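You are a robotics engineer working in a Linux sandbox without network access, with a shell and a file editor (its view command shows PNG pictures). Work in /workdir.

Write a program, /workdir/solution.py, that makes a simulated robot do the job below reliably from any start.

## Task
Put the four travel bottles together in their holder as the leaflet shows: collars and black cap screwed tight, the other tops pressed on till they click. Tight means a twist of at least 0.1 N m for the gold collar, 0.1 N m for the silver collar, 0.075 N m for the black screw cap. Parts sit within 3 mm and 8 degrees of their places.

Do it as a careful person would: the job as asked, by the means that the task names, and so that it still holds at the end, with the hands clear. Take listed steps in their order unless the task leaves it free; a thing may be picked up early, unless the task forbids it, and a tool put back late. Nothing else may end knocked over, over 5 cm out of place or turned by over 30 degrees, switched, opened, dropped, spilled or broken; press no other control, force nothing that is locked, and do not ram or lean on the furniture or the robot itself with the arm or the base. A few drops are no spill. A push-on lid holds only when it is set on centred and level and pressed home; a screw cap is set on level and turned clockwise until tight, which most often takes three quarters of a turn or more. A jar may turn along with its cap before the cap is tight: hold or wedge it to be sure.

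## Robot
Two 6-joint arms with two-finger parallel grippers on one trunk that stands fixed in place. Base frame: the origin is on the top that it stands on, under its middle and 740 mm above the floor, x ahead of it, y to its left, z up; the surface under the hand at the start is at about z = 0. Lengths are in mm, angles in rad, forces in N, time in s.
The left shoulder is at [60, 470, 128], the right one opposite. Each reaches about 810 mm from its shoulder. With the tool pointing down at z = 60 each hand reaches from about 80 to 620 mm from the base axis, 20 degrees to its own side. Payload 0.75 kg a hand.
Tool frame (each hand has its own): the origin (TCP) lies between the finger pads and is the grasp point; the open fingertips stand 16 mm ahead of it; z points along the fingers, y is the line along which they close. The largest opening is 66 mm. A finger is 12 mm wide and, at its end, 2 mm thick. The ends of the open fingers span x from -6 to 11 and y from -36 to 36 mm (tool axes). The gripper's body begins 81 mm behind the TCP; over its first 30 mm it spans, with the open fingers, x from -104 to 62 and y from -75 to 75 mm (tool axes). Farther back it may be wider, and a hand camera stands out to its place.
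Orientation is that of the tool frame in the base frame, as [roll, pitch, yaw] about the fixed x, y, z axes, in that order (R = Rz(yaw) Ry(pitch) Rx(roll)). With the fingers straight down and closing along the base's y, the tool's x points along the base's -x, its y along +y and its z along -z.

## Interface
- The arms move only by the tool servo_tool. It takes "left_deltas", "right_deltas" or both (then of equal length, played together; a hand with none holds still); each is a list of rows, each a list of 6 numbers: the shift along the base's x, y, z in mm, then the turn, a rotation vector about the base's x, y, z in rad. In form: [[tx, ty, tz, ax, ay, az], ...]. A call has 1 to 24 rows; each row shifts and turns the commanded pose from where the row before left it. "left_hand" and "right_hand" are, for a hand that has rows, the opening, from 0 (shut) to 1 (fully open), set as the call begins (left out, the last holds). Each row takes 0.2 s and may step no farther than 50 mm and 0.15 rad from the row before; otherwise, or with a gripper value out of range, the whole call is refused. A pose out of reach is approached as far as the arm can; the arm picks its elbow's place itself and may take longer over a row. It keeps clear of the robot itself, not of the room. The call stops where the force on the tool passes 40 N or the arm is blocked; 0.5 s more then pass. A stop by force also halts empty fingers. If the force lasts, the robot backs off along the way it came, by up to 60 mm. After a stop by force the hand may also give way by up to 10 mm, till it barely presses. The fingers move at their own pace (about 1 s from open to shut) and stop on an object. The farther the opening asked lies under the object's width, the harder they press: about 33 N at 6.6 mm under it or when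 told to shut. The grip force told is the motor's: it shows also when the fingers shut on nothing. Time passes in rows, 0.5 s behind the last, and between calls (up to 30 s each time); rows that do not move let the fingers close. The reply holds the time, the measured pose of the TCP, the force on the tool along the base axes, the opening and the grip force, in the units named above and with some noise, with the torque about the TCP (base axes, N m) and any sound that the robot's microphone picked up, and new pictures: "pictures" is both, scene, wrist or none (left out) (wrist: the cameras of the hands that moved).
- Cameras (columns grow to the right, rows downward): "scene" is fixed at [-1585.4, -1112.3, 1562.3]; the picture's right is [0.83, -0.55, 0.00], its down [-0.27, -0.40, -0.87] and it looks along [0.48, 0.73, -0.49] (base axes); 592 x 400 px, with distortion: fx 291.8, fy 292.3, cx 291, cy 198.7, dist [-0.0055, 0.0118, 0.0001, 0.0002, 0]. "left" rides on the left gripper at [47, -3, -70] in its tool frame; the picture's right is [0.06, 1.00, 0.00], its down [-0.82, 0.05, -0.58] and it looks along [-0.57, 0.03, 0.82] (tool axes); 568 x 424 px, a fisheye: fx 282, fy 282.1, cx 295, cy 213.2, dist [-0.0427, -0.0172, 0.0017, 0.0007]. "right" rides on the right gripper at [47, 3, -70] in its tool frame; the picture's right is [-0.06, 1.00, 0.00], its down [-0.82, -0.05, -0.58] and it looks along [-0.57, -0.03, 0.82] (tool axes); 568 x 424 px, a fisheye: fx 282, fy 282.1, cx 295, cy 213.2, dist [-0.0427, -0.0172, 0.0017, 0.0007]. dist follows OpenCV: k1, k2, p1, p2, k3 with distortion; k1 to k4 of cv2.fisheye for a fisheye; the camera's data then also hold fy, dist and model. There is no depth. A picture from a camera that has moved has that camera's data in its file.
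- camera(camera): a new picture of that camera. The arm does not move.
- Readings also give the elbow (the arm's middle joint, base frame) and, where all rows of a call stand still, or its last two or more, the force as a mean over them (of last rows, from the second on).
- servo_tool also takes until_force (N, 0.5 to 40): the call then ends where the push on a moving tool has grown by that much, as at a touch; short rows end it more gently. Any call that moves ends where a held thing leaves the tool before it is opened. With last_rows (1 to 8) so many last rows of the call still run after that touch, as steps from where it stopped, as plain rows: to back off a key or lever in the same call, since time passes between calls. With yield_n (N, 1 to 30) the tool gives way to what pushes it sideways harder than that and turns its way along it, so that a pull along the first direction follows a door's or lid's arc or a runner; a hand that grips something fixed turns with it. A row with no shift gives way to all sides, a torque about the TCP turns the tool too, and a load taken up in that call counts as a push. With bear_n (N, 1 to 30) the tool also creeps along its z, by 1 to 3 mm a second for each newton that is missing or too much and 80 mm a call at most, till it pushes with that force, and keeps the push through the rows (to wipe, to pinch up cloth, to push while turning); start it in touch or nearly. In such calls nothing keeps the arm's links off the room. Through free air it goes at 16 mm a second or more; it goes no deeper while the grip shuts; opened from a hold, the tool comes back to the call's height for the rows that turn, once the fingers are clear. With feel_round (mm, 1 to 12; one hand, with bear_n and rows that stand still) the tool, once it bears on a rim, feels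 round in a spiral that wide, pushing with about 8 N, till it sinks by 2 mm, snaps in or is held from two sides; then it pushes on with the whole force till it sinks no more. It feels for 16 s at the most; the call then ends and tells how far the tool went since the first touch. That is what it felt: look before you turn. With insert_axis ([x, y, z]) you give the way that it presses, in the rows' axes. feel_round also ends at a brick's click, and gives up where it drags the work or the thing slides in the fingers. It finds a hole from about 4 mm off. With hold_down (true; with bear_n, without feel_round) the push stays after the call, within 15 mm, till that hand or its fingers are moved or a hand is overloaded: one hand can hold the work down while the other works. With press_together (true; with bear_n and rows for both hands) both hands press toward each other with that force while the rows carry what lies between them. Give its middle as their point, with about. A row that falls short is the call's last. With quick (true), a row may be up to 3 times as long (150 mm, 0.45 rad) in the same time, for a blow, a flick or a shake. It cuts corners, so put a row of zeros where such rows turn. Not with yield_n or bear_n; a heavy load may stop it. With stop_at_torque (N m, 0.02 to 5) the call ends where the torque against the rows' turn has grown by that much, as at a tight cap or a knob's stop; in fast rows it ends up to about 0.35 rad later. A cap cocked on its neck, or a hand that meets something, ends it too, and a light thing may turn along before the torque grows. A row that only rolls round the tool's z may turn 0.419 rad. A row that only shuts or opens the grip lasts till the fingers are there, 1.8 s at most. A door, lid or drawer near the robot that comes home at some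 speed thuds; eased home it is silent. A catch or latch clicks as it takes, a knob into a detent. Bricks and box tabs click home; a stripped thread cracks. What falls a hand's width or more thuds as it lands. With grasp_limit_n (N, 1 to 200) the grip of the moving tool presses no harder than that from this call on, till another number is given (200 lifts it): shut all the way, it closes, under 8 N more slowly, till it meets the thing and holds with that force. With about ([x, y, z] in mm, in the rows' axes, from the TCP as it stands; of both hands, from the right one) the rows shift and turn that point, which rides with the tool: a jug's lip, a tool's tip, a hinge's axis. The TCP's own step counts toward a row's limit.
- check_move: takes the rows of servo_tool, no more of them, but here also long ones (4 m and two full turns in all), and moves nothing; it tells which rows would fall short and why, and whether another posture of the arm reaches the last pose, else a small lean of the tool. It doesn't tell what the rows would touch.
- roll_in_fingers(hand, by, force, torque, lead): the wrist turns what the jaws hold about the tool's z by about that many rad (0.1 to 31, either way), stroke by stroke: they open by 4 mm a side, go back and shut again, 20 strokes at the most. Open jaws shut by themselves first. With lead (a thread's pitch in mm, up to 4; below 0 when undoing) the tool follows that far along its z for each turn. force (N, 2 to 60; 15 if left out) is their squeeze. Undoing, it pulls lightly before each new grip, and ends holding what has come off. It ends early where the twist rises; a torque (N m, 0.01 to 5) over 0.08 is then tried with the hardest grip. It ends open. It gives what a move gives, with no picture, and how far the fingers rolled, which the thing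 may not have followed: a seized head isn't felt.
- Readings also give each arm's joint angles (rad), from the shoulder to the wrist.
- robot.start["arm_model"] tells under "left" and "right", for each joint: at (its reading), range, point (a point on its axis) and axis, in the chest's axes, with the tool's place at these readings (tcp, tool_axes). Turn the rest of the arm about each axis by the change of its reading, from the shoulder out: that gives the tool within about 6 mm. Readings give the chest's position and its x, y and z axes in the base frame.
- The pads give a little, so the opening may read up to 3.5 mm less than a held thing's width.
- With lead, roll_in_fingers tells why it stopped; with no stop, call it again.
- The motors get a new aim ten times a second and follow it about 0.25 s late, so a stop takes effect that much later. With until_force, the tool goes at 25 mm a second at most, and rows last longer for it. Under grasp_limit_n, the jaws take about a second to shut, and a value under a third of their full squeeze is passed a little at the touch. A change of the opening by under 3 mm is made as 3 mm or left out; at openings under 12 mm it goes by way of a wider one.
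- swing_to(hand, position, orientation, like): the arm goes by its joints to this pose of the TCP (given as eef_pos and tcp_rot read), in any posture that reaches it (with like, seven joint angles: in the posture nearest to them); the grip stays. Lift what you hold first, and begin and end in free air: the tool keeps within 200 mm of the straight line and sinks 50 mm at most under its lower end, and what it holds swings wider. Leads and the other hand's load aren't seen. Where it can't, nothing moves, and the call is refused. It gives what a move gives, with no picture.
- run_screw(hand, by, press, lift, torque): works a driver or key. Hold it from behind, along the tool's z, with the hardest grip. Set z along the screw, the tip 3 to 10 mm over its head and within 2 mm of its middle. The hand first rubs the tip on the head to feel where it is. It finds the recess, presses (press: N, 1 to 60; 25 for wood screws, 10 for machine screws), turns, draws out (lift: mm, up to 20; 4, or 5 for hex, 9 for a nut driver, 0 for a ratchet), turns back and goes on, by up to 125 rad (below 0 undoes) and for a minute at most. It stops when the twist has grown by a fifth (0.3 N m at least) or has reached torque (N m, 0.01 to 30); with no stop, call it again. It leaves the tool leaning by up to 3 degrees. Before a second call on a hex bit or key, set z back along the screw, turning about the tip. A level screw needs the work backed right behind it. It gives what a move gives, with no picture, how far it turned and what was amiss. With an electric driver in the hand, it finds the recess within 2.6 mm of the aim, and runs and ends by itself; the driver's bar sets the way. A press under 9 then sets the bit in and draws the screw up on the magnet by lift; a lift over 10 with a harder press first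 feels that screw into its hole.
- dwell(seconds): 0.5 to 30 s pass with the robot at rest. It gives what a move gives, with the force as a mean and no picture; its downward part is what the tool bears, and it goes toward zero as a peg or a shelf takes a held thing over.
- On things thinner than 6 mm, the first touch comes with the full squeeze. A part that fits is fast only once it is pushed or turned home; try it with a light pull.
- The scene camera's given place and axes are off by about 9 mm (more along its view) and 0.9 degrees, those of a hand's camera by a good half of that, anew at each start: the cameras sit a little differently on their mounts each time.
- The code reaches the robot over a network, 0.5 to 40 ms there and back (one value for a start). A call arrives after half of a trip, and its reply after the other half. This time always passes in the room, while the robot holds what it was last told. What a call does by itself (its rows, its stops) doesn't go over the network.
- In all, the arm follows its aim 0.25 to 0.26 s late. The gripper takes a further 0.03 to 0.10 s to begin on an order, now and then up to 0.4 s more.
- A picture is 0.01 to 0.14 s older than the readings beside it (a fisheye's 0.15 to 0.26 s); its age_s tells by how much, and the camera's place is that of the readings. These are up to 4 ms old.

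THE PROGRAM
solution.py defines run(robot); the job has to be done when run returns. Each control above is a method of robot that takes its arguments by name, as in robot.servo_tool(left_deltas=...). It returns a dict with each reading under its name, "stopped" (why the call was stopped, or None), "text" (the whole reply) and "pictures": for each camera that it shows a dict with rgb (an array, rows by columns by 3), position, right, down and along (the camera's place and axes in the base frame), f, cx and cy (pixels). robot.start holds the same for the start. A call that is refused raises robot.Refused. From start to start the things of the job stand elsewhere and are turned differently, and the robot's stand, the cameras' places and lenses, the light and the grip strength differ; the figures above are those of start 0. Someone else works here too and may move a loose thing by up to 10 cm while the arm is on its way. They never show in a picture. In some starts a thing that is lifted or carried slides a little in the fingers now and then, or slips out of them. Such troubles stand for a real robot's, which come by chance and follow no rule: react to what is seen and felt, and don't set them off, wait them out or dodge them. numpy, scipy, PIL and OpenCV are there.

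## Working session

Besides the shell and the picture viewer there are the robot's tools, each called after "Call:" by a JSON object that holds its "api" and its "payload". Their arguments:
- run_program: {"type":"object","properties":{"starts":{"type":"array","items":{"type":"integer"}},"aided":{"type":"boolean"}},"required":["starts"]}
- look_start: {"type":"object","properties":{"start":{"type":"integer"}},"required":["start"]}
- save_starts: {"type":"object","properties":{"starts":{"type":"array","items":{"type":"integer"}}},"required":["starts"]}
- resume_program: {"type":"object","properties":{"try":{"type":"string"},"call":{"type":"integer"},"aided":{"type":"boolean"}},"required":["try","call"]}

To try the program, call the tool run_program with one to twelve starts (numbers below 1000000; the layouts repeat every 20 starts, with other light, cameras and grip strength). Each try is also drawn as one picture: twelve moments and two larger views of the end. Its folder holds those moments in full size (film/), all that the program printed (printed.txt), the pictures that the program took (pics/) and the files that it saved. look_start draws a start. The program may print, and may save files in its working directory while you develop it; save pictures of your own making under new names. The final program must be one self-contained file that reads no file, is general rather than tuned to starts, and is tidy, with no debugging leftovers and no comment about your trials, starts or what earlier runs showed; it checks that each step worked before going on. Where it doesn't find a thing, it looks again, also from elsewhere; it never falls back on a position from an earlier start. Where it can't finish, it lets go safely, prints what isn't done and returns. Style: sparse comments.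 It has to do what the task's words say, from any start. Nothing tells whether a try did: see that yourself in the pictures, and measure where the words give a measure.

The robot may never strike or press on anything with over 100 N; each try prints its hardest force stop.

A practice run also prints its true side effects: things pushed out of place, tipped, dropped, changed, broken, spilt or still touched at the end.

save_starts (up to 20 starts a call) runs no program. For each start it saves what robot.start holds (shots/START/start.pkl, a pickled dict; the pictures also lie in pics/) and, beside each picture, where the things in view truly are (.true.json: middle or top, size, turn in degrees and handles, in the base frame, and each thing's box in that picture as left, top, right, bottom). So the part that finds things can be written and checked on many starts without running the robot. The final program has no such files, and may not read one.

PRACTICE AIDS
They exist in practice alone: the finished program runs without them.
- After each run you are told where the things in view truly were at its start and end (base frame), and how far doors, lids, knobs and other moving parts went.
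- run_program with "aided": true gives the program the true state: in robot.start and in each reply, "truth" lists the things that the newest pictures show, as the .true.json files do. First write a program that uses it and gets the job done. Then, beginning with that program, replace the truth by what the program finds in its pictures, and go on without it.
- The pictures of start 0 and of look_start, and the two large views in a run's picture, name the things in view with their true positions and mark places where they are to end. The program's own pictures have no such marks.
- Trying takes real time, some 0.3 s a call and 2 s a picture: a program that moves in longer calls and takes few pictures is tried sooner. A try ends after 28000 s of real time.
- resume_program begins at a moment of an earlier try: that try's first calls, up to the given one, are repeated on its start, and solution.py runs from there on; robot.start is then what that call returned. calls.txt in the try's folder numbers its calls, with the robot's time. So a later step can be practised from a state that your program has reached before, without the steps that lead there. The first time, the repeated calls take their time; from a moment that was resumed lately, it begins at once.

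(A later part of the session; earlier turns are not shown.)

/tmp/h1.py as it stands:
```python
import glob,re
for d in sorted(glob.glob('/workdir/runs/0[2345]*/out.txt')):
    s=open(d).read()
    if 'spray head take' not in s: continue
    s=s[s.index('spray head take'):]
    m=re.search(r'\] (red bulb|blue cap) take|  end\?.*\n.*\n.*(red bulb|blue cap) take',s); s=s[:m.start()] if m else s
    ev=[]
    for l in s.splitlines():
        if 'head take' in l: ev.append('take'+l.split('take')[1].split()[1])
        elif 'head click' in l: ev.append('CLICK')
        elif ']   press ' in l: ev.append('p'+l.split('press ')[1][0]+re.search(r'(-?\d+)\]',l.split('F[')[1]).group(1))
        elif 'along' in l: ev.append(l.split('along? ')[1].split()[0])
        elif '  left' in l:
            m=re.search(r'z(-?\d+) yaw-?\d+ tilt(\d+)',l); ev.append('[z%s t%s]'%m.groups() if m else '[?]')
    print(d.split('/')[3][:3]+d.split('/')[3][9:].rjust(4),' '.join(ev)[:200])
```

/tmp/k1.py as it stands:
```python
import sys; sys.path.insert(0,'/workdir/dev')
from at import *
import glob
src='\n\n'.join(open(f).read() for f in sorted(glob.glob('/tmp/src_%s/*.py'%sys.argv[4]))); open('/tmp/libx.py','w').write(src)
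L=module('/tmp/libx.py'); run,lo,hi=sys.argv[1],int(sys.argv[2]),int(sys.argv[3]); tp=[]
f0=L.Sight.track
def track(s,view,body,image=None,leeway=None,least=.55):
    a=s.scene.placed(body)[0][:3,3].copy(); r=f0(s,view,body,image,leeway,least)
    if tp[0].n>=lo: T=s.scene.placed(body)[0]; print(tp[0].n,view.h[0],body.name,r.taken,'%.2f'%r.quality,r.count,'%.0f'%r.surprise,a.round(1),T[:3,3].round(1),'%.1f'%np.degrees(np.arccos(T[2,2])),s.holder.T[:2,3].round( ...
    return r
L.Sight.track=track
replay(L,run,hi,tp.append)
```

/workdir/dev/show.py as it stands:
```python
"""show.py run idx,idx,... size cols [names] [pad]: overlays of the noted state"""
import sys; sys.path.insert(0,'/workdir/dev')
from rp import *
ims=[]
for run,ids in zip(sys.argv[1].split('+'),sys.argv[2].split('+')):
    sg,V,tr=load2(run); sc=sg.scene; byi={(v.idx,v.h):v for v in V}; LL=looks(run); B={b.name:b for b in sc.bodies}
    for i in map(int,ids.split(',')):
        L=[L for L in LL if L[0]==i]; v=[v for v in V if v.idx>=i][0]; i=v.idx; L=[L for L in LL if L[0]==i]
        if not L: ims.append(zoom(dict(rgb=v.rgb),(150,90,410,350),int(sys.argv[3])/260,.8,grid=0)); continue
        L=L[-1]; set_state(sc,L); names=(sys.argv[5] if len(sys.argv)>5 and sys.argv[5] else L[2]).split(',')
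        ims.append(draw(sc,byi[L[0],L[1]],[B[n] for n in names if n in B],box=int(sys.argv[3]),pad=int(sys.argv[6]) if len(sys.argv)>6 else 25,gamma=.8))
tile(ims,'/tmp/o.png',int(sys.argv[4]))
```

Call:
{"api": "run_program", "payload": {"starts": [337,338,340,341,342,343,344,345,346,352,355,357], "aided": true}}

```text
start 337: the program ran to its end; ended at 960 s after 555 calls; force stops 0; side effects: none; picture: runs/056_start337/film.png
truly, at the start (base frame, mm): spray bottle middle [379.0, 246.0, 37.0], turned -92.0 degrees; dropper bottle middle [195.0, 217.0, 34.0], turned 75.0 degrees; roller bottle middle [326.0, 193.0, 37.0], turned -64.0 degrees; dabber bottle middle [218.0, 301.0, 27.0], turned -123.0 degrees; spray pump middle [300.0, -153.0, 51.0], turned -90.0 degrees; pipette middle [300.0, -198.0, 49.0], turned -90.0 degrees; gold collar middle [332.0, -67.0, 7.0], turned 40.0 degrees; spray head middle [425.0, -97.0, 7.0], turned 172.0 degrees; blue cap middle [83.0, -66.0, 17.0], turned -142.0 degrees; silver collar middle [157.0, 347.0, 7.0], turned -176.0 degrees; red bulb middle [352.0, 13.0, 9.0], turned -141.0 degrees; roller ball middle [205.0, -81.0, 7.0], turned -2.0 degrees; black screw cap middle [192.0, 18.0, 11.0], turned 92.0 degrees; glass stopper middle [300.0, -288.0, 64.0], turned -90.0 degrees; bottle leaflet middle [552.0, 104.0, 133.0], turned -89.0 degrees
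truly, at the end (base frame, mm): spray bottle middle [240.0, 160.0, 45.0], turned -90.0 degrees; dropper bottle middle [240.0, 95.0, 42.0], turned 90.0 degrees; roller bottle middle [240.0, 37.0, 45.0], turned -90.0 degrees; dabber bottle middle [239.0, -20.0, 35.0], turned -180.0 degrees; blue cap middle [240.0, 160.0, 98.0], turned 0.0 degrees; silver collar middle [240.0, 95.0, 74.0], turned 46.0 degrees; red bulb middle [239.0, 94.0, 98.0], turned 20.0 degrees; black screw cap middle [240.0, 37.0, 87.0], turned -148.0 degrees; glass stopper middle [239.0, -20.0, 56.0], turned -61.0 degrees; perfume box middle [620.0, -496.0, 55.0], turned -88.0 degrees; perfume box middle [620.0, -418.0, 63.0], turned -92.0 degrees; perfume box middle [620.0, -340.0, 63.0], turned -89.0 degrees

start 338: the program ran to its end; ended at 1000 s after 570 calls; force stops 0; side effects: none; picture: runs/056_start338/film.png
truly, at the start (base frame, mm): spray bottle middle [216.0, 223.0, 37.0], turned 34.0 degrees; dropper bottle middle [354.0, 323.0, 34.0], turned -166.0 degrees; roller bottle middle [282.0, -130.0, 37.0], turned 114.0 degrees; dabber bottle middle [57.0, 147.0, 27.0], turned 131.0 degrees; spray pump middle [250.0, -253.0, 51.0], turned -90.0 degrees; pipette middle [250.0, -298.0, 49.0], turned -90.0 degrees; gold collar middle [272.0, -496.0, 7.0], turned 171.0 degrees; spray head middle [89.0, -59.0, 7.0], turned 21.0 degrees; blue cap middle [11.0, -305.0, 17.0], turned 129.0 degrees; silver collar middle [277.0, -43.0, 7.0], turned -140.0 degrees; red bulb middle [241.0, 80.0, 9.0], turned -7.0 degrees; roller ball middle [339.0, -114.0, 7.0], turned -140.0 degrees; black screw cap middle [106.0, -288.0, 11.0], turned 50.0 degrees; glass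 stopper middle [250.0, -388.0, 64.0], turned -90.0 degrees; bottle leaflet middle [496.0, -9.0, 133.0], turned -87.0 degrees; perfume box middle [570.0, -440.0, 63.0], turned -89.0 degrees
truly, at the end (base frame, mm): spray bottle middle [190.0, 60.0, 45.0], turned 0.0 degrees; dropper bottle middle [190.0, -5.0, 42.0], turned 180.0 degrees; roller bottle middle [190.0, -63.0, 45.0], turned 89.0 degrees; dabber bottle middle [190.0, -120.0, 35.0], turned 90.0 degrees; blue cap middle [190.0, 60.0, 98.0], turned -45.0 degrees; glass stopper middle [190.0, -120.0, 56.0], turned -46.0 degrees; perfume box middle [570.0, -440.0, 63.0], turned -89.0 degrees; perfume box middle [570.0, -518.0, 63.0], turned -92.0 degrees; perfume box middle [570.0, -596.0, 55.0], turned -88.0 degrees

start 340: the program ran to its end; ended at 916 s after 517 calls; force stops 0; side effects: none; picture: runs/056_start340/film.png
truly, at the start (base frame, mm): spray bottle middle [425.0, -16.0, 37.0], turned 166.0 degrees; dropper bottle middle [235.0, 13.0, 34.0], turned 124.0 degrees; roller bottle middle [357.0, -87.0, 37.0], turned -92.0 degrees; dabber bottle middle [369.0, 64.0, 27.0], turned -19.0 degrees; spray pump middle [350.0, -303.0, 51.0], turned -90.0 degrees; pipette middle [350.0, -348.0, 49.0], turned -90.0 degrees; gold collar middle [553.0, -352.0, 7.0], turned 139.0 degrees; spray head middle [127.0, -56.0, 7.0], turned -122.0 degrees; blue cap middle [403.0, -427.0, 17.0], turned 68.0 degrees; silver collar middle [383.0, 147.0, 7.0], turned -143.0 degrees; red bulb middle [427.0, -186.0, 9.0], turned -10.0 degrees; roller ball middle [455.0, -284.0, 7.0], turned -92.0 degrees; black screw cap middle [347.0, -191.0, 11.0], turned -135.0 degrees;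 glass stopper middle [350.0, -438.0, 64.0], turned -90.0 degrees; bottle leaflet middle [599.0, -80.0, 133.0], turned -90.0 degrees
truly, at the end (base frame, mm): spray bottle middle [290.0, 10.0, 45.0], turned 180.0 degrees; dropper bottle middle [290.0, -55.0, 42.0], turned 90.0 degrees; roller bottle middle [290.0, -113.0, 45.0], turned -91.0 degrees; dabber bottle middle [291.0, -170.0, 35.0], turned 0.0 degrees; spray pump middle [290.0, 10.0, 63.0], turned -31.0 degrees; pipette middle [290.0, -55.0, 55.0], turned -55.0 degrees; gold collar middle [290.0, 10.0, 80.0], turned 38.0 degrees; blue cap middle [290.0, 10.0, 98.0], turned -51.0 degrees; silver collar middle [290.0, -55.0, 74.0], turned -4.0 degrees; red bulb middle [290.0, -55.0, 98.0], turned 140.0 degrees; black screw cap middle [290.0, -113.0, 87.0], turned 26.0 degrees; glass stopper middle [291.0, -170.0, 56.0], turned -44.0 degrees

start 341: the program ran to its end; ended at 1033 s after 569 calls; force stops 0; side effects: none; picture: runs/056_start341/film.png
truly, at the start (base frame, mm): spray bottle middle [237.0, 236.0, 37.0], turned 9.0 degrees; dropper bottle middle [324.0, 422.0, 34.0], turned 172.0 degrees; roller bottle middle [450.0, 288.0, 37.0], turned -4.0 degrees; dabber bottle middle [144.0, -2.0, 27.0], turned 150.0 degrees; spray pump middle [350.0, -153.0, 51.0], turned -90.0 degrees; pipette middle [350.0, -198.0, 49.0], turned -90.0 degrees; gold collar middle [129.0, 94.0, 7.0], turned -98.0 degrees; blue cap middle [359.0, 56.0, 17.0], turned -77.0 degrees; silver collar middle [436.0, -53.0, 7.0], turned -11.0 degrees; red bulb middle [295.0, 356.0, 9.0], turned 115.0 degrees; roller ball middle [259.0, -166.0, 7.0], turned 84.0 degrees; black screw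 cap middle [125.0, -336.0, 11.0], turned -167.0 degrees; glass stopper middle [350.0, -288.0, 64.0], turned -90.0 degrees; bottle leaflet middle [603.0, -15.0, 133.0], turned -89.0 degrees; perfume box middle [670.0, -340.0, 63.0], turned -89.0 degrees
truly, at the end (base frame, mm): spray bottle middle [290.0, 160.0, 45.0], turned 1.0 degrees; dropper bottle middle [290.0, 95.0, 42.0], turned 90.0 degrees; roller bottle middle [290.0, 37.0, 45.0], turned -1.0 degrees; dabber bottle middle [290.0, -20.0, 35.0], turned 180.0 degrees; blue cap middle [290.0, 160.0, 98.0], turned -166.0 degrees; silver collar middle [290.0, 95.0, 74.0], turned 149.0 degrees; red bulb middle [290.0, 95.0, 98.0], turned -152.0 degrees; black screw cap middle [290.0, 37.0, 87.0], turned -15.0 degrees; glass stopper middle [290.0, -20.0, 56.0], turned -45.0 degrees

start 342: the program ran to its end; ended at 1009 s after 576 calls; force stops 0; side effects: none; picture: runs/056_start342/film.png
truly, at the start (base frame, mm): spray bottle middle [124.0, 193.0, 37.0], turned 160.0 degrees; dropper bottle middle [123.0, -6.0, 34.0], turned 22.0 degrees; roller bottle middle [375.0, 295.0, 37.0], turned 6.0 degrees; dabber bottle middle [279.0, 296.0, 27.0], turned 120.0 degrees; spray pump middle [300.0, -203.0, 51.0], turned -90.0 degrees; pipette middle [300.0, -248.0, 49.0], turned -90.0 degrees; gold collar middle [227.0, -419.0, 7.0], turned 127.0 degrees; spray head middle [265.0, -333.0, 7.0], turned -33.0 degrees; blue cap middle [176.0, -305.0, 17.0], turned -57.0 degrees; silver collar middle [373.0, 25.0, 7.0], turned 80.0 degrees; red bulb middle [368.0, 104.0, 9.0], turned -15.0 degrees; roller ball middle [173.0, -77.0, 7.0], turned -85.0 degrees; black screw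 cap middle [403.0, -162.0, 11.0], turned -134.0 degrees; glass stopper middle [300.0, -338.0, 64.0], turned -90.0 degrees; bottle leaflet middle [540.0, 95.0, 133.0], turned -93.0 degrees; perfume box middle [620.0, -390.0, 63.0], turned -89.0 degrees
truly, at the end (base frame, mm): spray bottle middle [241.0, 110.0, 45.0], turned 180.0 degrees; dropper bottle middle [240.0, 45.0, 42.0], turned 0.0 degrees; roller bottle middle [240.0, -13.0, 45.0], turned -1.0 degrees; dabber bottle middle [240.0, -70.0, 35.0], turned 90.0 degrees; blue cap middle [241.0, 110.0, 98.0], turned -169.0 degrees; silver collar middle [240.0, 45.0, 74.0], turned -120.0 degrees; red bulb middle [240.0, 45.0, 98.0], turned -87.0 degrees; black screw cap middle [240.0, -13.0, 87.0], turned 13.0 degrees; glass stopper middle [240.0, -70.0, 56.0], turned -83.0 degrees; perfume box middle [620.0, -468.0, 63.0], turned -92.0 degrees; perfume box middle [620.0, -546.0, 55.0], turned -88.0 degrees; perfume box middle [620.0, -390.0, 63.0], turned -89.0 degrees

start 343: the program ran to its end; ended at 954 s after 539 calls; force stops 0; side effects: none; picture: runs/056_start343/film.png
truly, at the start (base frame, mm): spray bottle middle [343.0, 204.0, 37.0], turned 26.0 degrees; dropper bottle middle [235.0, -44.0, 34.0], turned -22.0 degrees; roller bottle middle [508.0, 406.0, 37.0], turned 130.0 degrees; dabber bottle middle [97.0, 148.0, 27.0], turned 44.0 degrees; spray pump middle [350.0, -152.0, 51.0], turned -90.0 degrees; gold collar middle [448.0, -223.0, 7.0], turned 179.0 degrees; spray head middle [439.0, -22.0, 7.0], turned 18.0 degrees; blue cap middle [240.0, -188.0, 17.0], turned 11.0 degrees; silver collar middle [378.0, 37.0, 7.0], turned 57.0 degrees; red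 bulb middle [441.0, 397.0, 9.0], turned -149.0 degrees; roller ball middle [414.0, -235.0, 7.0], turned 40.0 degrees; black screw cap middle [382.0, 105.0, 11.0], turned 154.0 degrees; glass stopper middle [350.0, -287.0, 64.0], turned -90.0 degrees; bottle leaflet middle [587.0, 51.0, 133.0], turned -95.0 degrees
truly, at the end (base frame, mm): spray bottle middle [290.0, 160.0, 45.0], turned 0.0 degrees; dropper bottle middle [290.0, 95.0, 42.0], turned 0.0 degrees; roller bottle middle [290.0, 37.0, 45.0], turned 88.0 degrees; dabber bottle middle [290.0, -20.0, 35.0], turned 90.0 degrees; blue cap middle [290.0, 160.0, 98.0], turned -148.0 degrees; black screw cap middle [290.0, 37.0, 87.0], turned -19.0 degrees; glass stopper middle [290.0, -20.0, 56.0], turned -61.0 degrees

start 344: the program ran to its end; ended at 1150 s after 596 calls; force stops 0; side effects: none; picture: runs/056_start344/film.png
truly, at the start (base frame, mm): spray bottle middle [427.0, 373.0, 37.0], turned 100.0 degrees; dropper bottle middle [392.0, 34.0, 34.0], turned 173.0 degrees; roller bottle middle [237.0, 369.0, 37.0], turned -156.0 degrees; dabber bottle middle [244.0, 248.0, 27.0], turned 168.0 degrees; spray pump middle [350.0, -153.0, 51.0], turned -90.0 degrees; pipette middle [350.0, -198.0, 49.0], turned -90.0 degrees; gold collar middle [169.0, 28.0, 7.0], turned 47.0 degrees; spray head middle [528.0, -217.0, 7.0], turned 150.0 degrees; blue cap middle [450.0, -90.0, 17.0], turned -35.0 degrees; silver collar middle [340.0, -42.0, 7.0], turned 28.0 degrees; red bulb middle [409.0, 452.0, 9.0], turned -78.0 degrees; roller ball middle [217.0, -39.0, 7.0], turned 52.0 degrees; black screw cap middle [276.0, -333.0, 11.0], turned -73.0 degrees; glass stopper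 middle [350.0, -288.0, 64.0], turned -90.0 degrees; bottle leaflet middle [599.0, 70.0, 133.0], turned -90.0 degrees
truly, at the end (base frame, mm): spray bottle middle [291.0, 160.0, 45.0], turned 90.0 degrees; dropper bottle middle [290.0, 95.0, 42.0], turned -180.0 degrees; roller bottle middle [290.0, 37.0, 45.0], turned 179.0 degrees; dabber bottle middle [290.0, -20.0, 35.0], turned -179.0 degrees; gold collar middle [291.0, 160.0, 80.0], turned -123.0 degrees; blue cap middle [291.0, 160.0, 98.0], turned 92.0 degrees; silver collar middle [290.0, 95.0, 74.0], turned 100.0 degrees; red bulb middle [290.0, 95.0, 98.0], turned 18.0 degrees; black screw cap middle [290.0, 37.0, 87.0], turned 125.0 degrees; glass stopper middle [290.0, -20.0, 56.0], turned -30.0 degrees

start 345: the program ran to its end; ended at 971 s after 544 calls; force stops 0; side effects: none; picture: runs/056_start345/film.png
truly, at the start (base frame, mm): spray bottle middle [395.0, 60.0, 37.0], turned -126.0 degrees; dropper bottle middle [187.0, 201.0, 34.0], turned 22.0 degrees; roller bottle middle [149.0, 330.0, 37.0], turned 144.0 degrees; dabber bottle middle [193.0, 26.0, 27.0], turned -110.0 degrees; spray pump middle [350.0, -253.0, 51.0], turned -90.0 degrees; pipette middle [350.0, -298.0, 49.0], turned -90.0 degrees; gold collar middle [170.0, -27.0, 7.0], turned 89.0 degrees; spray head middle [177.0, -143.0, 7.0], turned -149.0 degrees; blue cap middle [369.0, -156.0, 17.0], turned 167.0 degrees; silver collar middle [306.0, 243.0, 7.0], turned -10.0 degrees; red bulb middle [247.0, 181.0, 9.0], turned -49.0 degrees; roller ball middle [247.0, -352.0, 7.0], turned -45.0 degrees; black screw cap middle [496.0, -345.0, 11.0], turned -32.0 degrees; glass stopper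 middle [350.0, -388.0, 64.0], turned -90.0 degrees; bottle leaflet middle [573.0, -69.0, 133.0], turned -87.0 degrees; perfume box middle [670.0, -440.0, 63.0], turned -89.0 degrees
truly, at the end (base frame, mm): spray bottle middle [290.0, 60.0, 45.0], turned -180.0 degrees; dropper bottle middle [290.0, -6.0, 42.0], turned 0.0 degrees; roller bottle middle [290.0, -63.0, 45.0], turned -1.0 degrees; dabber bottle middle [290.0, -120.0, 35.0], turned -90.0 degrees; blue cap middle [290.0, 60.0, 98.0], turned 20.0 degrees; silver collar middle [290.0, -6.0, 74.0], turned 153.0 degrees; red bulb middle [291.0, -6.0, 98.0], turned 44.0 degrees; black screw cap middle [290.0, -63.0, 87.0], turned 133.0 degrees; glass stopper middle [290.0, -120.0, 56.0], turned -61.0 degrees

start 346: the program ran to its end; ended at 951 s after 553 calls; force stops 0; side effects: none; picture: runs/056_start346/film.png
truly, at the start (base frame, mm): spray bottle middle [265.0, 157.0, 37.0], turned -113.0 degrees; dropper bottle middle [86.0, 183.0, 34.0], turned 123.0 degrees; roller bottle middle [304.0, -22.0, 37.0], turned 84.0 degrees; dabber bottle middle [301.0, 44.0, 27.0], turned -1.0 degrees; spray pump middle [300.0, -303.0, 51.0], turned -90.0 degrees; pipette middle [300.0, -348.0, 49.0], turned -90.0 degrees; gold collar middle [344.0, -226.0, 7.0], turned -143.0 degrees; spray head middle [292.0, -94.0, 7.0], turned -52.0 degrees; blue cap middle [167.0, -215.0, 17.0], turned 140.0 degrees; silver collar middle [311.0, 229.0, 7.0], turned 138.0 degrees; red bulb middle [355.0, -67.0, 9.0], turned -129.0 degrees; roller ball middle [174.0, -274.0, 7.0], turned 47.0 degrees; black screw cap middle [157.0, -10.0, 11.0], turned -95.0 degrees; glass stopper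 middle [300.0, -438.0, 64.0], turned -90.0 degrees; bottle leaflet middle [518.0, 14.0, 133.0], turned -86.0 degrees
truly, at the end (base frame, mm): spray bottle middle [240.0, 9.0, 45.0], turned -90.0 degrees; dropper bottle middle [240.0, -55.0, 42.0], turned 90.0 degrees; roller bottle middle [240.0, -113.0, 45.0], turned 89.0 degrees; dabber bottle middle [240.0, -170.0, 35.0], turned 0.0 degrees; spray pump middle [240.0, 10.0, 63.0], turned -97.0 degrees; gold collar middle [240.0, 9.0, 80.0], turned 55.0 degrees; spray head middle [240.0, 10.0, 106.0], turned -78.0 degrees; blue cap middle [240.0, 9.0, 98.0], turned -30.0 degrees; silver collar middle [240.0, -55.0, 74.0], turned -1.0 degrees; red bulb middle [240.0, -56.0, 98.0], turned 52.0 degrees; black screw cap middle [240.0, -113.0, 87.0], turned 144.0 degrees; glass stopper middle [240.0, -170.0, 56.0], turned -29.0 degrees; perfume box middle [620.0, -490.0, 63.0], turned -89.0 degrees; perfume box middle [620.0, -568.0, 63.0], turned -92.0 degrees

start 352: the program ran to its end; ended at 930 s after 543 calls; force stops 0; side effects: none; picture: runs/056_start352/film.png
truly, at the start (base frame, mm): spray bottle middle [211.0, 337.0, 37.0], turned 132.0 degrees; dropper bottle middle [372.0, 242.0, 34.0], turned 95.0 degrees; roller bottle middle [324.0, 101.0, 37.0], turned -160.0 degrees; dabber bottle middle [342.0, -55.0, 27.0], turned 150.0 degrees; spray pump middle [300.0, -303.0, 51.0], turned -90.0 degrees; pipette middle [300.0, -348.0, 49.0], turned -90.0 degrees; gold collar middle [374.0, -253.0, 7.0], turned 103.0 degrees; spray head middle [389.0, -4.0, 7.0], turned 115.0 degrees; blue cap middle [226.0, -489.0, 17.0], turned -172.0 degrees; silver collar middle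 [337.0, 36.0, 7.0], turned 142.0 degrees; red bulb middle [156.0, -59.0, 9.0], turned 63.0 degrees; roller ball middle [287.0, -112.0, 7.0], turned 44.0 degrees; black screw cap middle [248.0, -270.0, 11.0], turned -142.0 degrees; glass stopper middle [300.0, -438.0, 64.0], turned -90.0 degrees; bottle leaflet middle [549.0, -80.0, 133.0], turned -90.0 degrees
truly, at the end (base frame, mm): spray bottle middle [240.0, 10.0, 45.0], turned 90.0 degrees; dropper bottle middle [240.0, -55.0, 42.0], turned 90.0 degrees; roller bottle middle [240.0, -114.0, 45.0], turned 179.0 degrees; dabber bottle middle [240.0, -171.0, 35.0], turned 180.0 degrees; spray pump middle [240.0, 10.0, 63.0], turned -29.0 degrees; pipette middle [240.0, -55.0, 55.0], turned -47.0 degrees; gold collar middle [240.0, 10.0, 80.0], turned -54.0 degrees; spray head middle [240.0, 10.0, 106.0], turned 130.0 degrees; blue cap middle [240.0, 10.0, 98.0], turned -24.0 degrees; silver collar middle [240.0, -55.0, 74.0], turned -54.0 degrees; red bulb middle [240.0, -55.0, 98.0], turned -5.0 degrees; roller ball middle [240.0, -114.0, 86.0], turned 57.0 degrees; black screw cap middle [240.0, -114.0, 87.0], turned 145.0 degrees; glass stopper middle [240.0, -171.0, 56.0], turned -61.0 degrees; perfume box middle [620.0, -490.0, 63.0], turned -89.0 degrees; perfume box middle [620.0, -568.0, 63.0], turned -92.0 degrees

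start 355: the program ran to its end; ended at 990 s after 565 calls; force stops 0; side effects: none; picture: runs/056_start355/film.png
truly, at the start (base frame, mm): spray bottle middle [208.0, 336.0, 37.0], turned 169.0 degrees; dropper bottle middle [143.0, 102.0, 34.0], turned 129.0 degrees; roller bottle middle [297.0, 348.0, 37.0], turned 114.0 degrees; dabber bottle middle [190.0, 25.0, 27.0], turned 79.0 degrees; spray pump middle [350.0, -253.0, 51.0], turned -90.0 degrees; pipette middle [350.0, -298.0, 49.0], turned -90.0 degrees; gold collar middle [120.0, -282.0, 7.0], turned 158.0 degrees; spray head middle [363.0, -149.0, 7.0], turned -117.0 degrees; blue cap middle [313.0, -504.0, 17.0], turned -49.0 degrees; silver collar middle [339.0, -56.0, 7.0], turned -131.0 degrees; red bulb middle [418.0, 125.0, 9.0], turned -34.0 degrees; roller ball middle [439.0, -92.0, 7.0], turned -123.0 degrees; black screw cap middle [524.0, -367.0, 11.0], turned 43.0 degrees; glass stopper middle [350.0, -388.0, 64.0], turned -90.0 degrees; bottle leaflet middle [589.0, -81.0, 133.0], turned -91.0 degrees
truly, at the end (base frame, mm): spray bottle middle [290.0, 60.0, 45.0], turned -180.0 degrees; dropper bottle middle [290.0, -5.0, 42.0], turned 180.0 degrees; roller bottle middle [290.0, -63.0, 45.0], turned 89.0 degrees; dabber bottle middle [290.0, -120.0, 35.0], turned 90.0 degrees; blue cap middle [290.0, 60.0, 98.0], turned 180.0 degrees; silver collar middle [290.0, -5.0, 74.0], turned -81.0 degrees; black screw cap middle [290.0, -63.0, 87.0], turned 5.0 degrees; glass stopper middle [290.0, -120.0, 56.0], turned -30.0 degrees

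start 357: the program ran to its end; ended at 957 s after 549 calls; force stops 0; side effects: none; picture: runs/056_start357/film.png
truly, at the start (base frame, mm): spray bottle middle [379.0, 246.0, 37.0], turned -92.0 degrees; dropper bottle middle [195.0, 217.0, 34.0], turned 75.0 degrees; roller bottle middle [326.0, 194.0, 37.0], turned -64.0 degrees; dabber bottle middle [218.0, 301.0, 27.0], turned -123.0 degrees; spray pump middle [300.0, -152.0, 51.0], turned -90.0 degrees; pipette middle [300.0, -197.0, 49.0], turned -90.0 degrees; gold collar middle [332.0, -67.0, 7.0], turned 40.0 degrees; spray head middle [425.0, -97.0, 7.0], turned 172.0 degrees; blue cap middle [83.0, -66.0, 17.0], turned -142.0 degrees; silver collar middle [157.0, 347.0, 7.0], turned -176.0 degrees; red bulb middle [352.0, 13.0, 9.0], turned -141.0 degrees; roller ball middle [205.0, -81.0, 7.0], turned -2.0 degrees; black screw cap middle [192.0, 18.0, 11.0], turned 92.0 degrees; glass stopper middle [300.0, -287.0, 64.0], turned -90.0 degrees; perfume box middle [620.0, -418.0, 63.0], turned -92.0 degrees; perfume box middle [620.0, -496.0, 55.0], turned -88.0 degrees
truly, at the end (base frame, mm): spray bottle middle [240.0, 160.0, 45.0], turned -90.0 degrees; dropper bottle middle [240.0, 95.0, 42.0], turned 90.0 degrees; roller bottle middle [240.0, 37.0, 45.0], turned -91.0 degrees; dabber bottle middle [240.0, -20.0, 35.0], turned -180.0 degrees; blue cap middle [240.0, 160.0, 98.0], turned -1.0 degrees; silver collar middle [240.0, 95.0, 74.0], turned 40.0 degrees; black screw cap middle [240.0, 37.0, 87.0], turned -152.0 degrees; glass stopper middle [240.0, -20.0, 56.0], turned -61.0 degrees; perfume box middle [620.0, -496.0, 55.0], turned -88.0 degrees; perfume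 box middle [620.0, -418.0, 63.0], turned -92.0 degrees; perfume box middle [620.0, -340.0, 63.0], turned -89.0 degrees
```

```bash
cd /workdir; python dev/verdict.py 056; grep -h "straighten\|BAD STOCK\|NOT found\|STALE" runs/056*/out.txt; python /tmp/h1.py | grep ^056
```

```text
056_start337 DONE snaps 5 worst [1.4 1.  1. ] {} ['10.4', '10.3', '10.4'] [] []
056_start338 DONE snaps 5 worst [0.  0.5 1. ] {} ['10.4', '10.4', '9.9'] [] ["Lost('not where it was')"]
056_start340 DONE snaps 5 worst [0.  0.5 0. ] {} ['10.1', '10.2', '10.0'] [] []
056_start341 DONE snaps 5 worst [1.  0.5 0. ] {} ['9.9', '10.3', '10.1'] [] []
056_start342 DONE snaps 5 worst [0.  0.5 0. ] {} ['10.2', '10.2', '10.1'] [] ["Lost('not where it was')"]
056_start343 DONE snaps 5 worst [0.  0.5 1. ] {} ['10.0', '10.4', '10.1'] [] ["Lost('not where it was')"]
056_start344 DONE snaps 5 worst [1. 1. 3.] {} ['10.1', '10.4', '10.0'] [] ["Lost('not where it was')", "Lost('not where it was')"]
056_start345 DONE snaps 5 worst [1.4 0.5 0. ] {} ['10.5', '10.1', '9.9'] [] ["Lost('not where it was')"]
056_start346 DONE snaps 5 worst [1.  0.5 1. ] {} ['10.5', '10.3', '10.1'] [] []
056_start352 DONE snaps 5 worst [0.  0.5 1. ] {} ['10.1', '10.1', '10.0'] [] []
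056_start355 DONE snaps 5 worst [1. 1. 1.] {} ['10.0', '10.4', '10.0'] [] ["Lost('not where it was')"]
056_start357 DONE snaps 5 worst [1.  0.5 1. ] {} ['10.4', '10.4', '10.4'] [] []
[555 1034s]   NOT found blue cap 0.42 False (295 162 z76 yaw15 tilt15)
056 337 take0 take0 pF13 1.89 1.10 [z103 t1] CLICK pT20 [z98 t2]
056 338 take-30 take0 pF12 1.68 1.22 [z102 t0] CLICK pT16 [z99 t1]
056 340 take0 pF10 1.77 0.89 [z103 t0] CLICK pT12 [z99 t0]
056 341 take0 take0 pF12 1.85 1.06 [z103 t1] CLICK pT24 [z99 t0]
056 342 take15 take0 pF12 1.75 1.09 [z103 t0] CLICK pT17 [z99 t0]
056 343 take15 take0 pF12 1.88 0.87 [z102 t1] CLICK pT11 [z99 t1]
056 344 take0 take0 pF13 1.86 1.03 [z101 t2] CLICK pT18 [z99 t1]
056 345 take0 take0 pF12 1.67 1.33 [z102 t1] CLICK pT25 [z99 t1]
056 346 take15 take0 pF19 1.79 1.47 [z102 t2] CLICK pT19 [z99 t2]
056 352 take0 pF11 1.71 0.75 [z104 t1] CLICK pT22 [z99 t2]
056 355 take0 take0 take0 pF9 1.39 0.99 [z102 t1] CLICK pT18 [z98 t1]
056 357 take0 take0 pF14 1.78 0.66 [z102 t2] CLICK pT16 [z99 t1]
```

```bash
cd /workdir && sed -n '/blue cap take/,$p' runs/056_start344/out.txt | cut -c1-170; for s in 338 342 343 344 345 355; do echo == $s; grep -B4 -m1 "TROUBLE" runs/056_start$s/out.txt | cut -c1-150; done
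```

```text
[502 884s] blue cap take left -52 [449 -91 z17 tilt90] (450 -90 z0 yaw-35 tilt90)
[510 903s]     unseen blue cap (291 160 z130 yaw15 tilt0)
[511 904s]     in hand off [-0.5  0.   1.2] 6deg [286 160 z117 tilt6] (290 161 z117 yaw15 tilt0)
[515 910s]     in hand off [-0.5  0.1  1.7] 7deg [287 160 z91 tilt2] (291 160 z90 yaw16 tilt5)
[521 918s]   press False F[-2  0  7] M[-0.38  0.01  0.19] op 32.5 33N
[524 922s]     unseen blue cap (295 162 z76 yaw15 tilt15)
[525 926s]     unseen blue cap (295 162 z76 yaw15 tilt15)
[525 926s] TROUBLE Lost('not where it was') F[2 0 5] M[ 0.15  0.06 -0.11] op 65.5 0N
[555 1034s]   NOT found blue cap 0.42 False (295 162 z76 yaw15 tilt15)
[555 1034s] blue cap take left 0 [288 160 z77 tilt0] (295 162 z76 yaw15 tilt15)
[556 1066s]     unseen blue cap (295 162 z76 yaw15 tilt15)
[557 1067s]     unseen blue cap (295 162 z76 yaw15 tilt15)
[561 1073s]   press False F[ 0  0 16] M[-0.09 -0.06  0.05] op 29.9 26N
[563 1076s]    along? 0.62 (291 159 z8 yaw91 tilt0)
[563 1076s]    along? 0.89 (291 159 z8 yaw91 tilt0)
[564 1077s] blue cap tug False (293 159 z136 yaw15 tilt9) (291 159 z8 yaw91 tilt0)
[565 1082s]     unseen blue cap (169 -3 z28 yaw-31 tilt6)
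[565 1082s]     in hand off [-0.2  0.  -0.7] 0deg [164 5 z21 tilt0] (169 -3 z28 yaw-31 tilt6)
[571 1090s] TROUBLE Lost('not where it was') F[ 0 -1 -6] M[-0.11 -0.13  0.07] op 66.0 0N
[574 1100s]   found blue cap 0.80 [167 4 z0 tilt0] (168 4 z0 yaw-31 tilt0)
[574 1100s]   end? [0. 0. 1.]
[575 1107s]   end: [0. 0. 1.]
[575 1107s] blue cap take left 0 [168 4 z-0 tilt0] (168 4 z0 yaw-31 tilt0)
[583 1131s]     unseen blue cap (291 161 z130 yaw90 tilt0)
[584 1132s]     unseen blue cap (290 161 z116 yaw90 tilt0)
[587 1136s]     unseen blue cap (290 160 z89 yaw90 tilt0)
   TEXT 592 heard: snap
[592 1143s]   press True F[ 2 -1 18] M[-0.04 -0.14  0.06] op 32.8 32N
[595 1147s]   left FAST [-0.1  0.   0.2] (291 160 z75 yaw92 tilt0) (291 160 z8 yaw90 tilt0)
[595 1147s] ALL DONE
cpu 115.27692156900001
== 338
[479 798s]   end? [-0.99  0.13  0.  ]
[480 801s]   end: [-0.99  0.11 -0.  ]
[480 801s] red bulb take left 110 [239 83 z9 tilt90] (241 80 z-1 yaw-7 tilt88)
[493 829s]     unseen red bulb (300 4 z-3 yaw177 tilt88)
[493 829s] TROUBLE Lost('not where it was') F[ 0  0 -6] M[-0.13 -0.05 -0.06] op 65.5 0N
== 342
[503 854s]   end? [-0.96  0.27  0.  ]
[504 860s]   end: [-0.96  0.27  0.  ]
[504 860s] red bulb take left -90 [366 100 z9 tilt90] (368 104 z-1 yaw-15 tilt88)
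[518 888s]     unseen red bulb (337 5 z-3 yaw139 tilt88)
[518 888s] TROUBLE Lost('not where it was') F[ 1 -1 -5] M[-0.07 -0.13  0.07] op 66.0 0N
== 343
[355 630s]   left FAST [-0.1 -0.2 -0.4] (290 95 z67 yaw-172 tilt0) (290 95 z8 yaw0 tilt0)
[355 630s]   end? [-0.9   0.44 -0.  ]
   MOVED 356 black screw cap [382.0, 105.0, 11.0] [350.0, 165.0, 11.0] 154.0 -2.0 90
[356 634s]     unseen black screw cap (350 165 z-4 yaw-2 tilt90)
[356 634s] TROUBLE Lost('not where it was') F[ 2 -4  3] M[0.05 0.15 0.07] op 65.5 0N
== 344
[515 910s]     in hand off [-0.5  0.1  1.7] 7deg [287 160 z91 tilt2] (291 160 z90 yaw16 tilt5)
[521 918s]   press False F[-2  0  7] M[-0.38  0.01  0.19] op 32.5 33N
[524 922s]     unseen blue cap (295 162 z76 yaw15 tilt15)
[525 926s]     unseen blue cap (295 162 z76 yaw15 tilt15)
[525 926s] TROUBLE Lost('not where it was') F[2 0 5] M[ 0.15  0.06 -0.11] op 65.5 0N
== 345
[493 857s]   press True F[-3  8 19] M[-0.22 -0.03 -0.13] op 6.3 0N
[495 860s]   left FAST [-0.1  0.  -0.2] (291 -6 z81 yaw44 tilt0) (290 -6 z8 yaw0 tilt0)
[495 860s]   end? [-0.97  0.22  0.  ]
[498 871s]     unseen blue cap (448 -184 z-3 yaw74 tilt90)
[498 871s] TROUBLE Lost('not where it was') F[1 1 4] M[-0.06  0.15 -0.11] op 65.9 0N
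== 355
[469 796s]   set down [165 5 z0 tilt0] (168 4 z0 yaw-56 tilt0)
[469 796s] spray head take left 0 [165 5 z0 tilt0] (168 4 z0 yaw-56 tilt0)
[471 807s]     unseen spray head (193 -44 z0 yaw-56 tilt0)
[472 808s]     unseen spray head (193 -44 z0 yaw-56 tilt0)
[472 808s] TROUBLE Lost('not where it was') F[ 1 -1  5] M[ 0.17 -0.01  0.08] op 31.8 0N
```

```bash
cd /workdir && python dev/show.py 056_start344 510,511,515,583 400 4 "blue cap" 20; python /tmp/k1.py 056_start344 504 524 056 | grep "blue cap"
```

```text
504 l blue cap True 0.64 133 2 [ 467.8 -103.5   16.9] [ 468.  -103.5   16.9] 90.3 [288.8  70. ]
510 l blue cap False 0.50 84 16 [288.4 159.8 130. ] [288.4 159.8 130. ] 0.4 [288.8  70. ]
510 l blue cap False 0.50 84 16 [288.4 159.8 130. ] [288.4 159.8 130. ] 0.4 [288.8  70. ]
511 l blue cap True 0.51 84 21 [287.6 160.5 117.4] [284.1 159.9 116.7] 6.0 [288.8  70. ]
515 l blue cap True 0.59 80 9 [287.9 159.9  91.2] [286.7 159.6  90.8] 1.8 [288.8  70. ]
524 l blue cap False 0.03 88 1 [287.9 160.2  76.8] [287.9 160.2  76.8] 0.3 [288.8  70. ]
```

View /tmp/o.png

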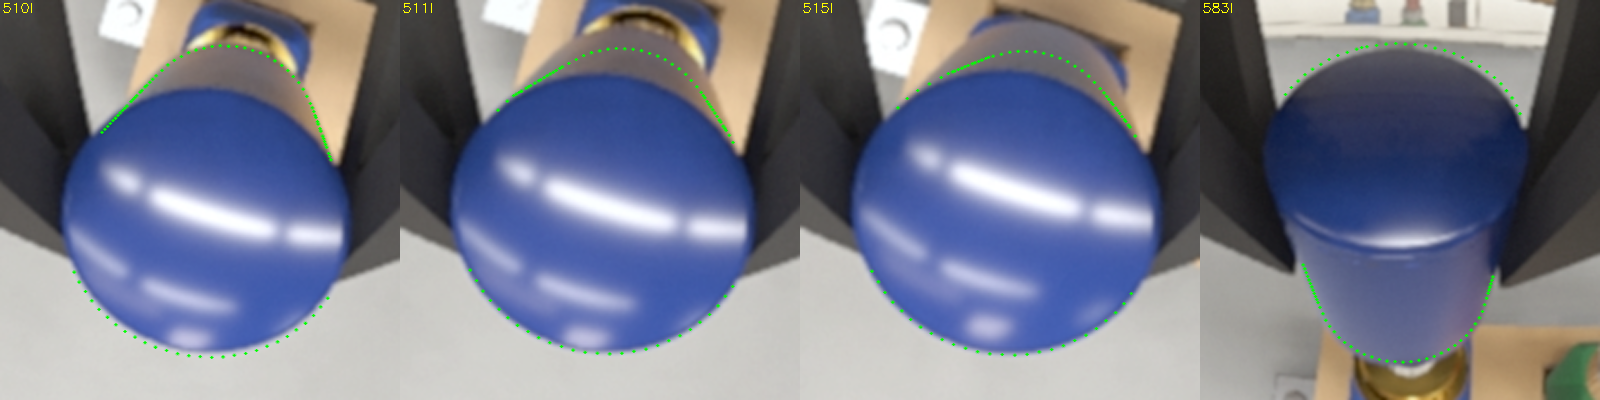

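```bash
cd /workdir; ls; wc -l src/*.py; grep -n "fit.taken" -B25 -A25 src/d_sight.py | sed -n 1,140p
```

```text
build.py
dev
pics
runs
shots
solution.py
src
start0
   156 src/a_geo.py
   107 src/b_shapes.py
    70 src/b_things.py
   203 src/c_view.py
   201 src/d_scene.py
    87 src/d_search.py
   290 src/d_sight.py
   164 src/e_arm.py
    69 src/f_room.py
   142 src/g_hand.py
    68 src/h_desk.py
   202 src/i_plan.py
   242 src/j_handle.py
   289 src/k_job.py
  2290 total
59-            T = shifted(T, T[:3, :3] @ (self.shape.centre - self.shape.bulk) * [1, 1, 0])
60-            yield T, self.doubt(T, (4, 4, rise), (tilt, tilt, 12 * (len(yaws) > 1)))
61-
62-
63-class Sight:
64-    """Finds things in the pictures and keeps the scene up to date."""
65-
66-    def __init__(self, link):
67-        self.holder, self.rack, self.leaflet = Body('holder', HOLDER), Body('rack', RACK), Body('leaflet', LEAFLET)
68-        self.parts = {name: Part(name, shape, LYING if name in (*ROLLING, *HANGS) else UPRIGHT)
69-                      for name, shape in SHAPES.items()}
70-        self.scene = Scene(link, [self.holder, self.rack, self.leaflet, *self.parts.values()])
71-
72-    def track(self, view, body, image=None, leeway=None, least=.55):
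73-        """Takes the body's place in this picture into the scene. It may have moved by `leeway` since last seen."""
74-        scene, image = self.scene, view.image() if image is None else image
75-        fit, moved = scene.fit(view, image, body), False
76-        if leeway is not None and fit.count and (fit.quality < .85 or fit.surprise > 40):
77-            loose = scene.fit(view, image, body, leeway)
78-            gain = loose.count * loose.quality / (fit.count * fit.quality + 1)
79-            if fit.surprise < 40:
80-                moved = loose.quality > fit.quality + .15 and gain > 1.15
81-            else:
82-                moved = loose.quality > fit.quality - .05 and loose.count > .7 * fit.count
83-            fit = loose if moved else fit
84:        fit.taken = fit.count >= 12 and fit.quality > least and fit.surprise < 40
85:        if fit.taken:
86-            if leeway is not None and (moved or scene.mismatch(view, body, fit) > 22):
87-                self.loosen(body, leeway)
88-            scene.absorb(view, body, fit)
89-        return fit
90-
91-    def take_bearings(self, view, image):
92-        """Tracks the fixtures nearby. Where the holder doesn't fit, the hand may be unusually far off its readings."""
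93-        scene, eye = self.scene, self.scene.camera(view)[0][:3, 3]
94-        for body in (self.holder, self.rack):
95-            if body.T is not None and norm(body.T[:3, 3] - eye) < 330:
96-                fit = self.track(view, body, image)
97:                if body is self.holder and fit.count > 80 and not fit.taken:
98-                    memo = scene.memo()
99-                    scene.unsettle(view.h)
100-                    if not self.track(view, body, image, least=.65).taken:
101-                        scene.restore(memo)
102-
103-    def borne_by(self, body):
104-        return [part for part in self.parts.values() if part.on is body]
105-
106-    def loosen(self, body, noise):
107-        """The body may have moved, with all that is on it."""
108-        rows = np.zeros((len(self.scene.P), 6))
109-        for part in [body] + self.borne_by(body):
110-            rows[part.at] = carry_over(part.T[:3, 3] - body.T[:3, 3])
111-        self.scene.P += rows @ noise @ rows.T
112-
113-    def tell_ends(self, view, part):
114-        """Turns the part end for end if its outline, or the rim of its mouth, fits better so."""
115-        scene, image, scores = self.scene, view.image(), []
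116-        poses = part.T, part.T @ pose(ry(math.pi), part.height * UP)
117-        if part.stance == LYING:
118-            poses = part.T, pose(p=part.middle) @ pose(rz(math.pi)) @ pose(p=-part.middle) @ part.T
119-        doubts = [part.doubt(T, (2, 2, .2), (0, 0, 3)) for T in poses]
120-        for part.T, doubt in zip(poses, doubts):
121-            fit = scene.fit(view, image, part, doubt)
122-            rim = part.shape.edges[fit.rows, 13] == RIM if fit.count else np.zeros(0, bool)
```

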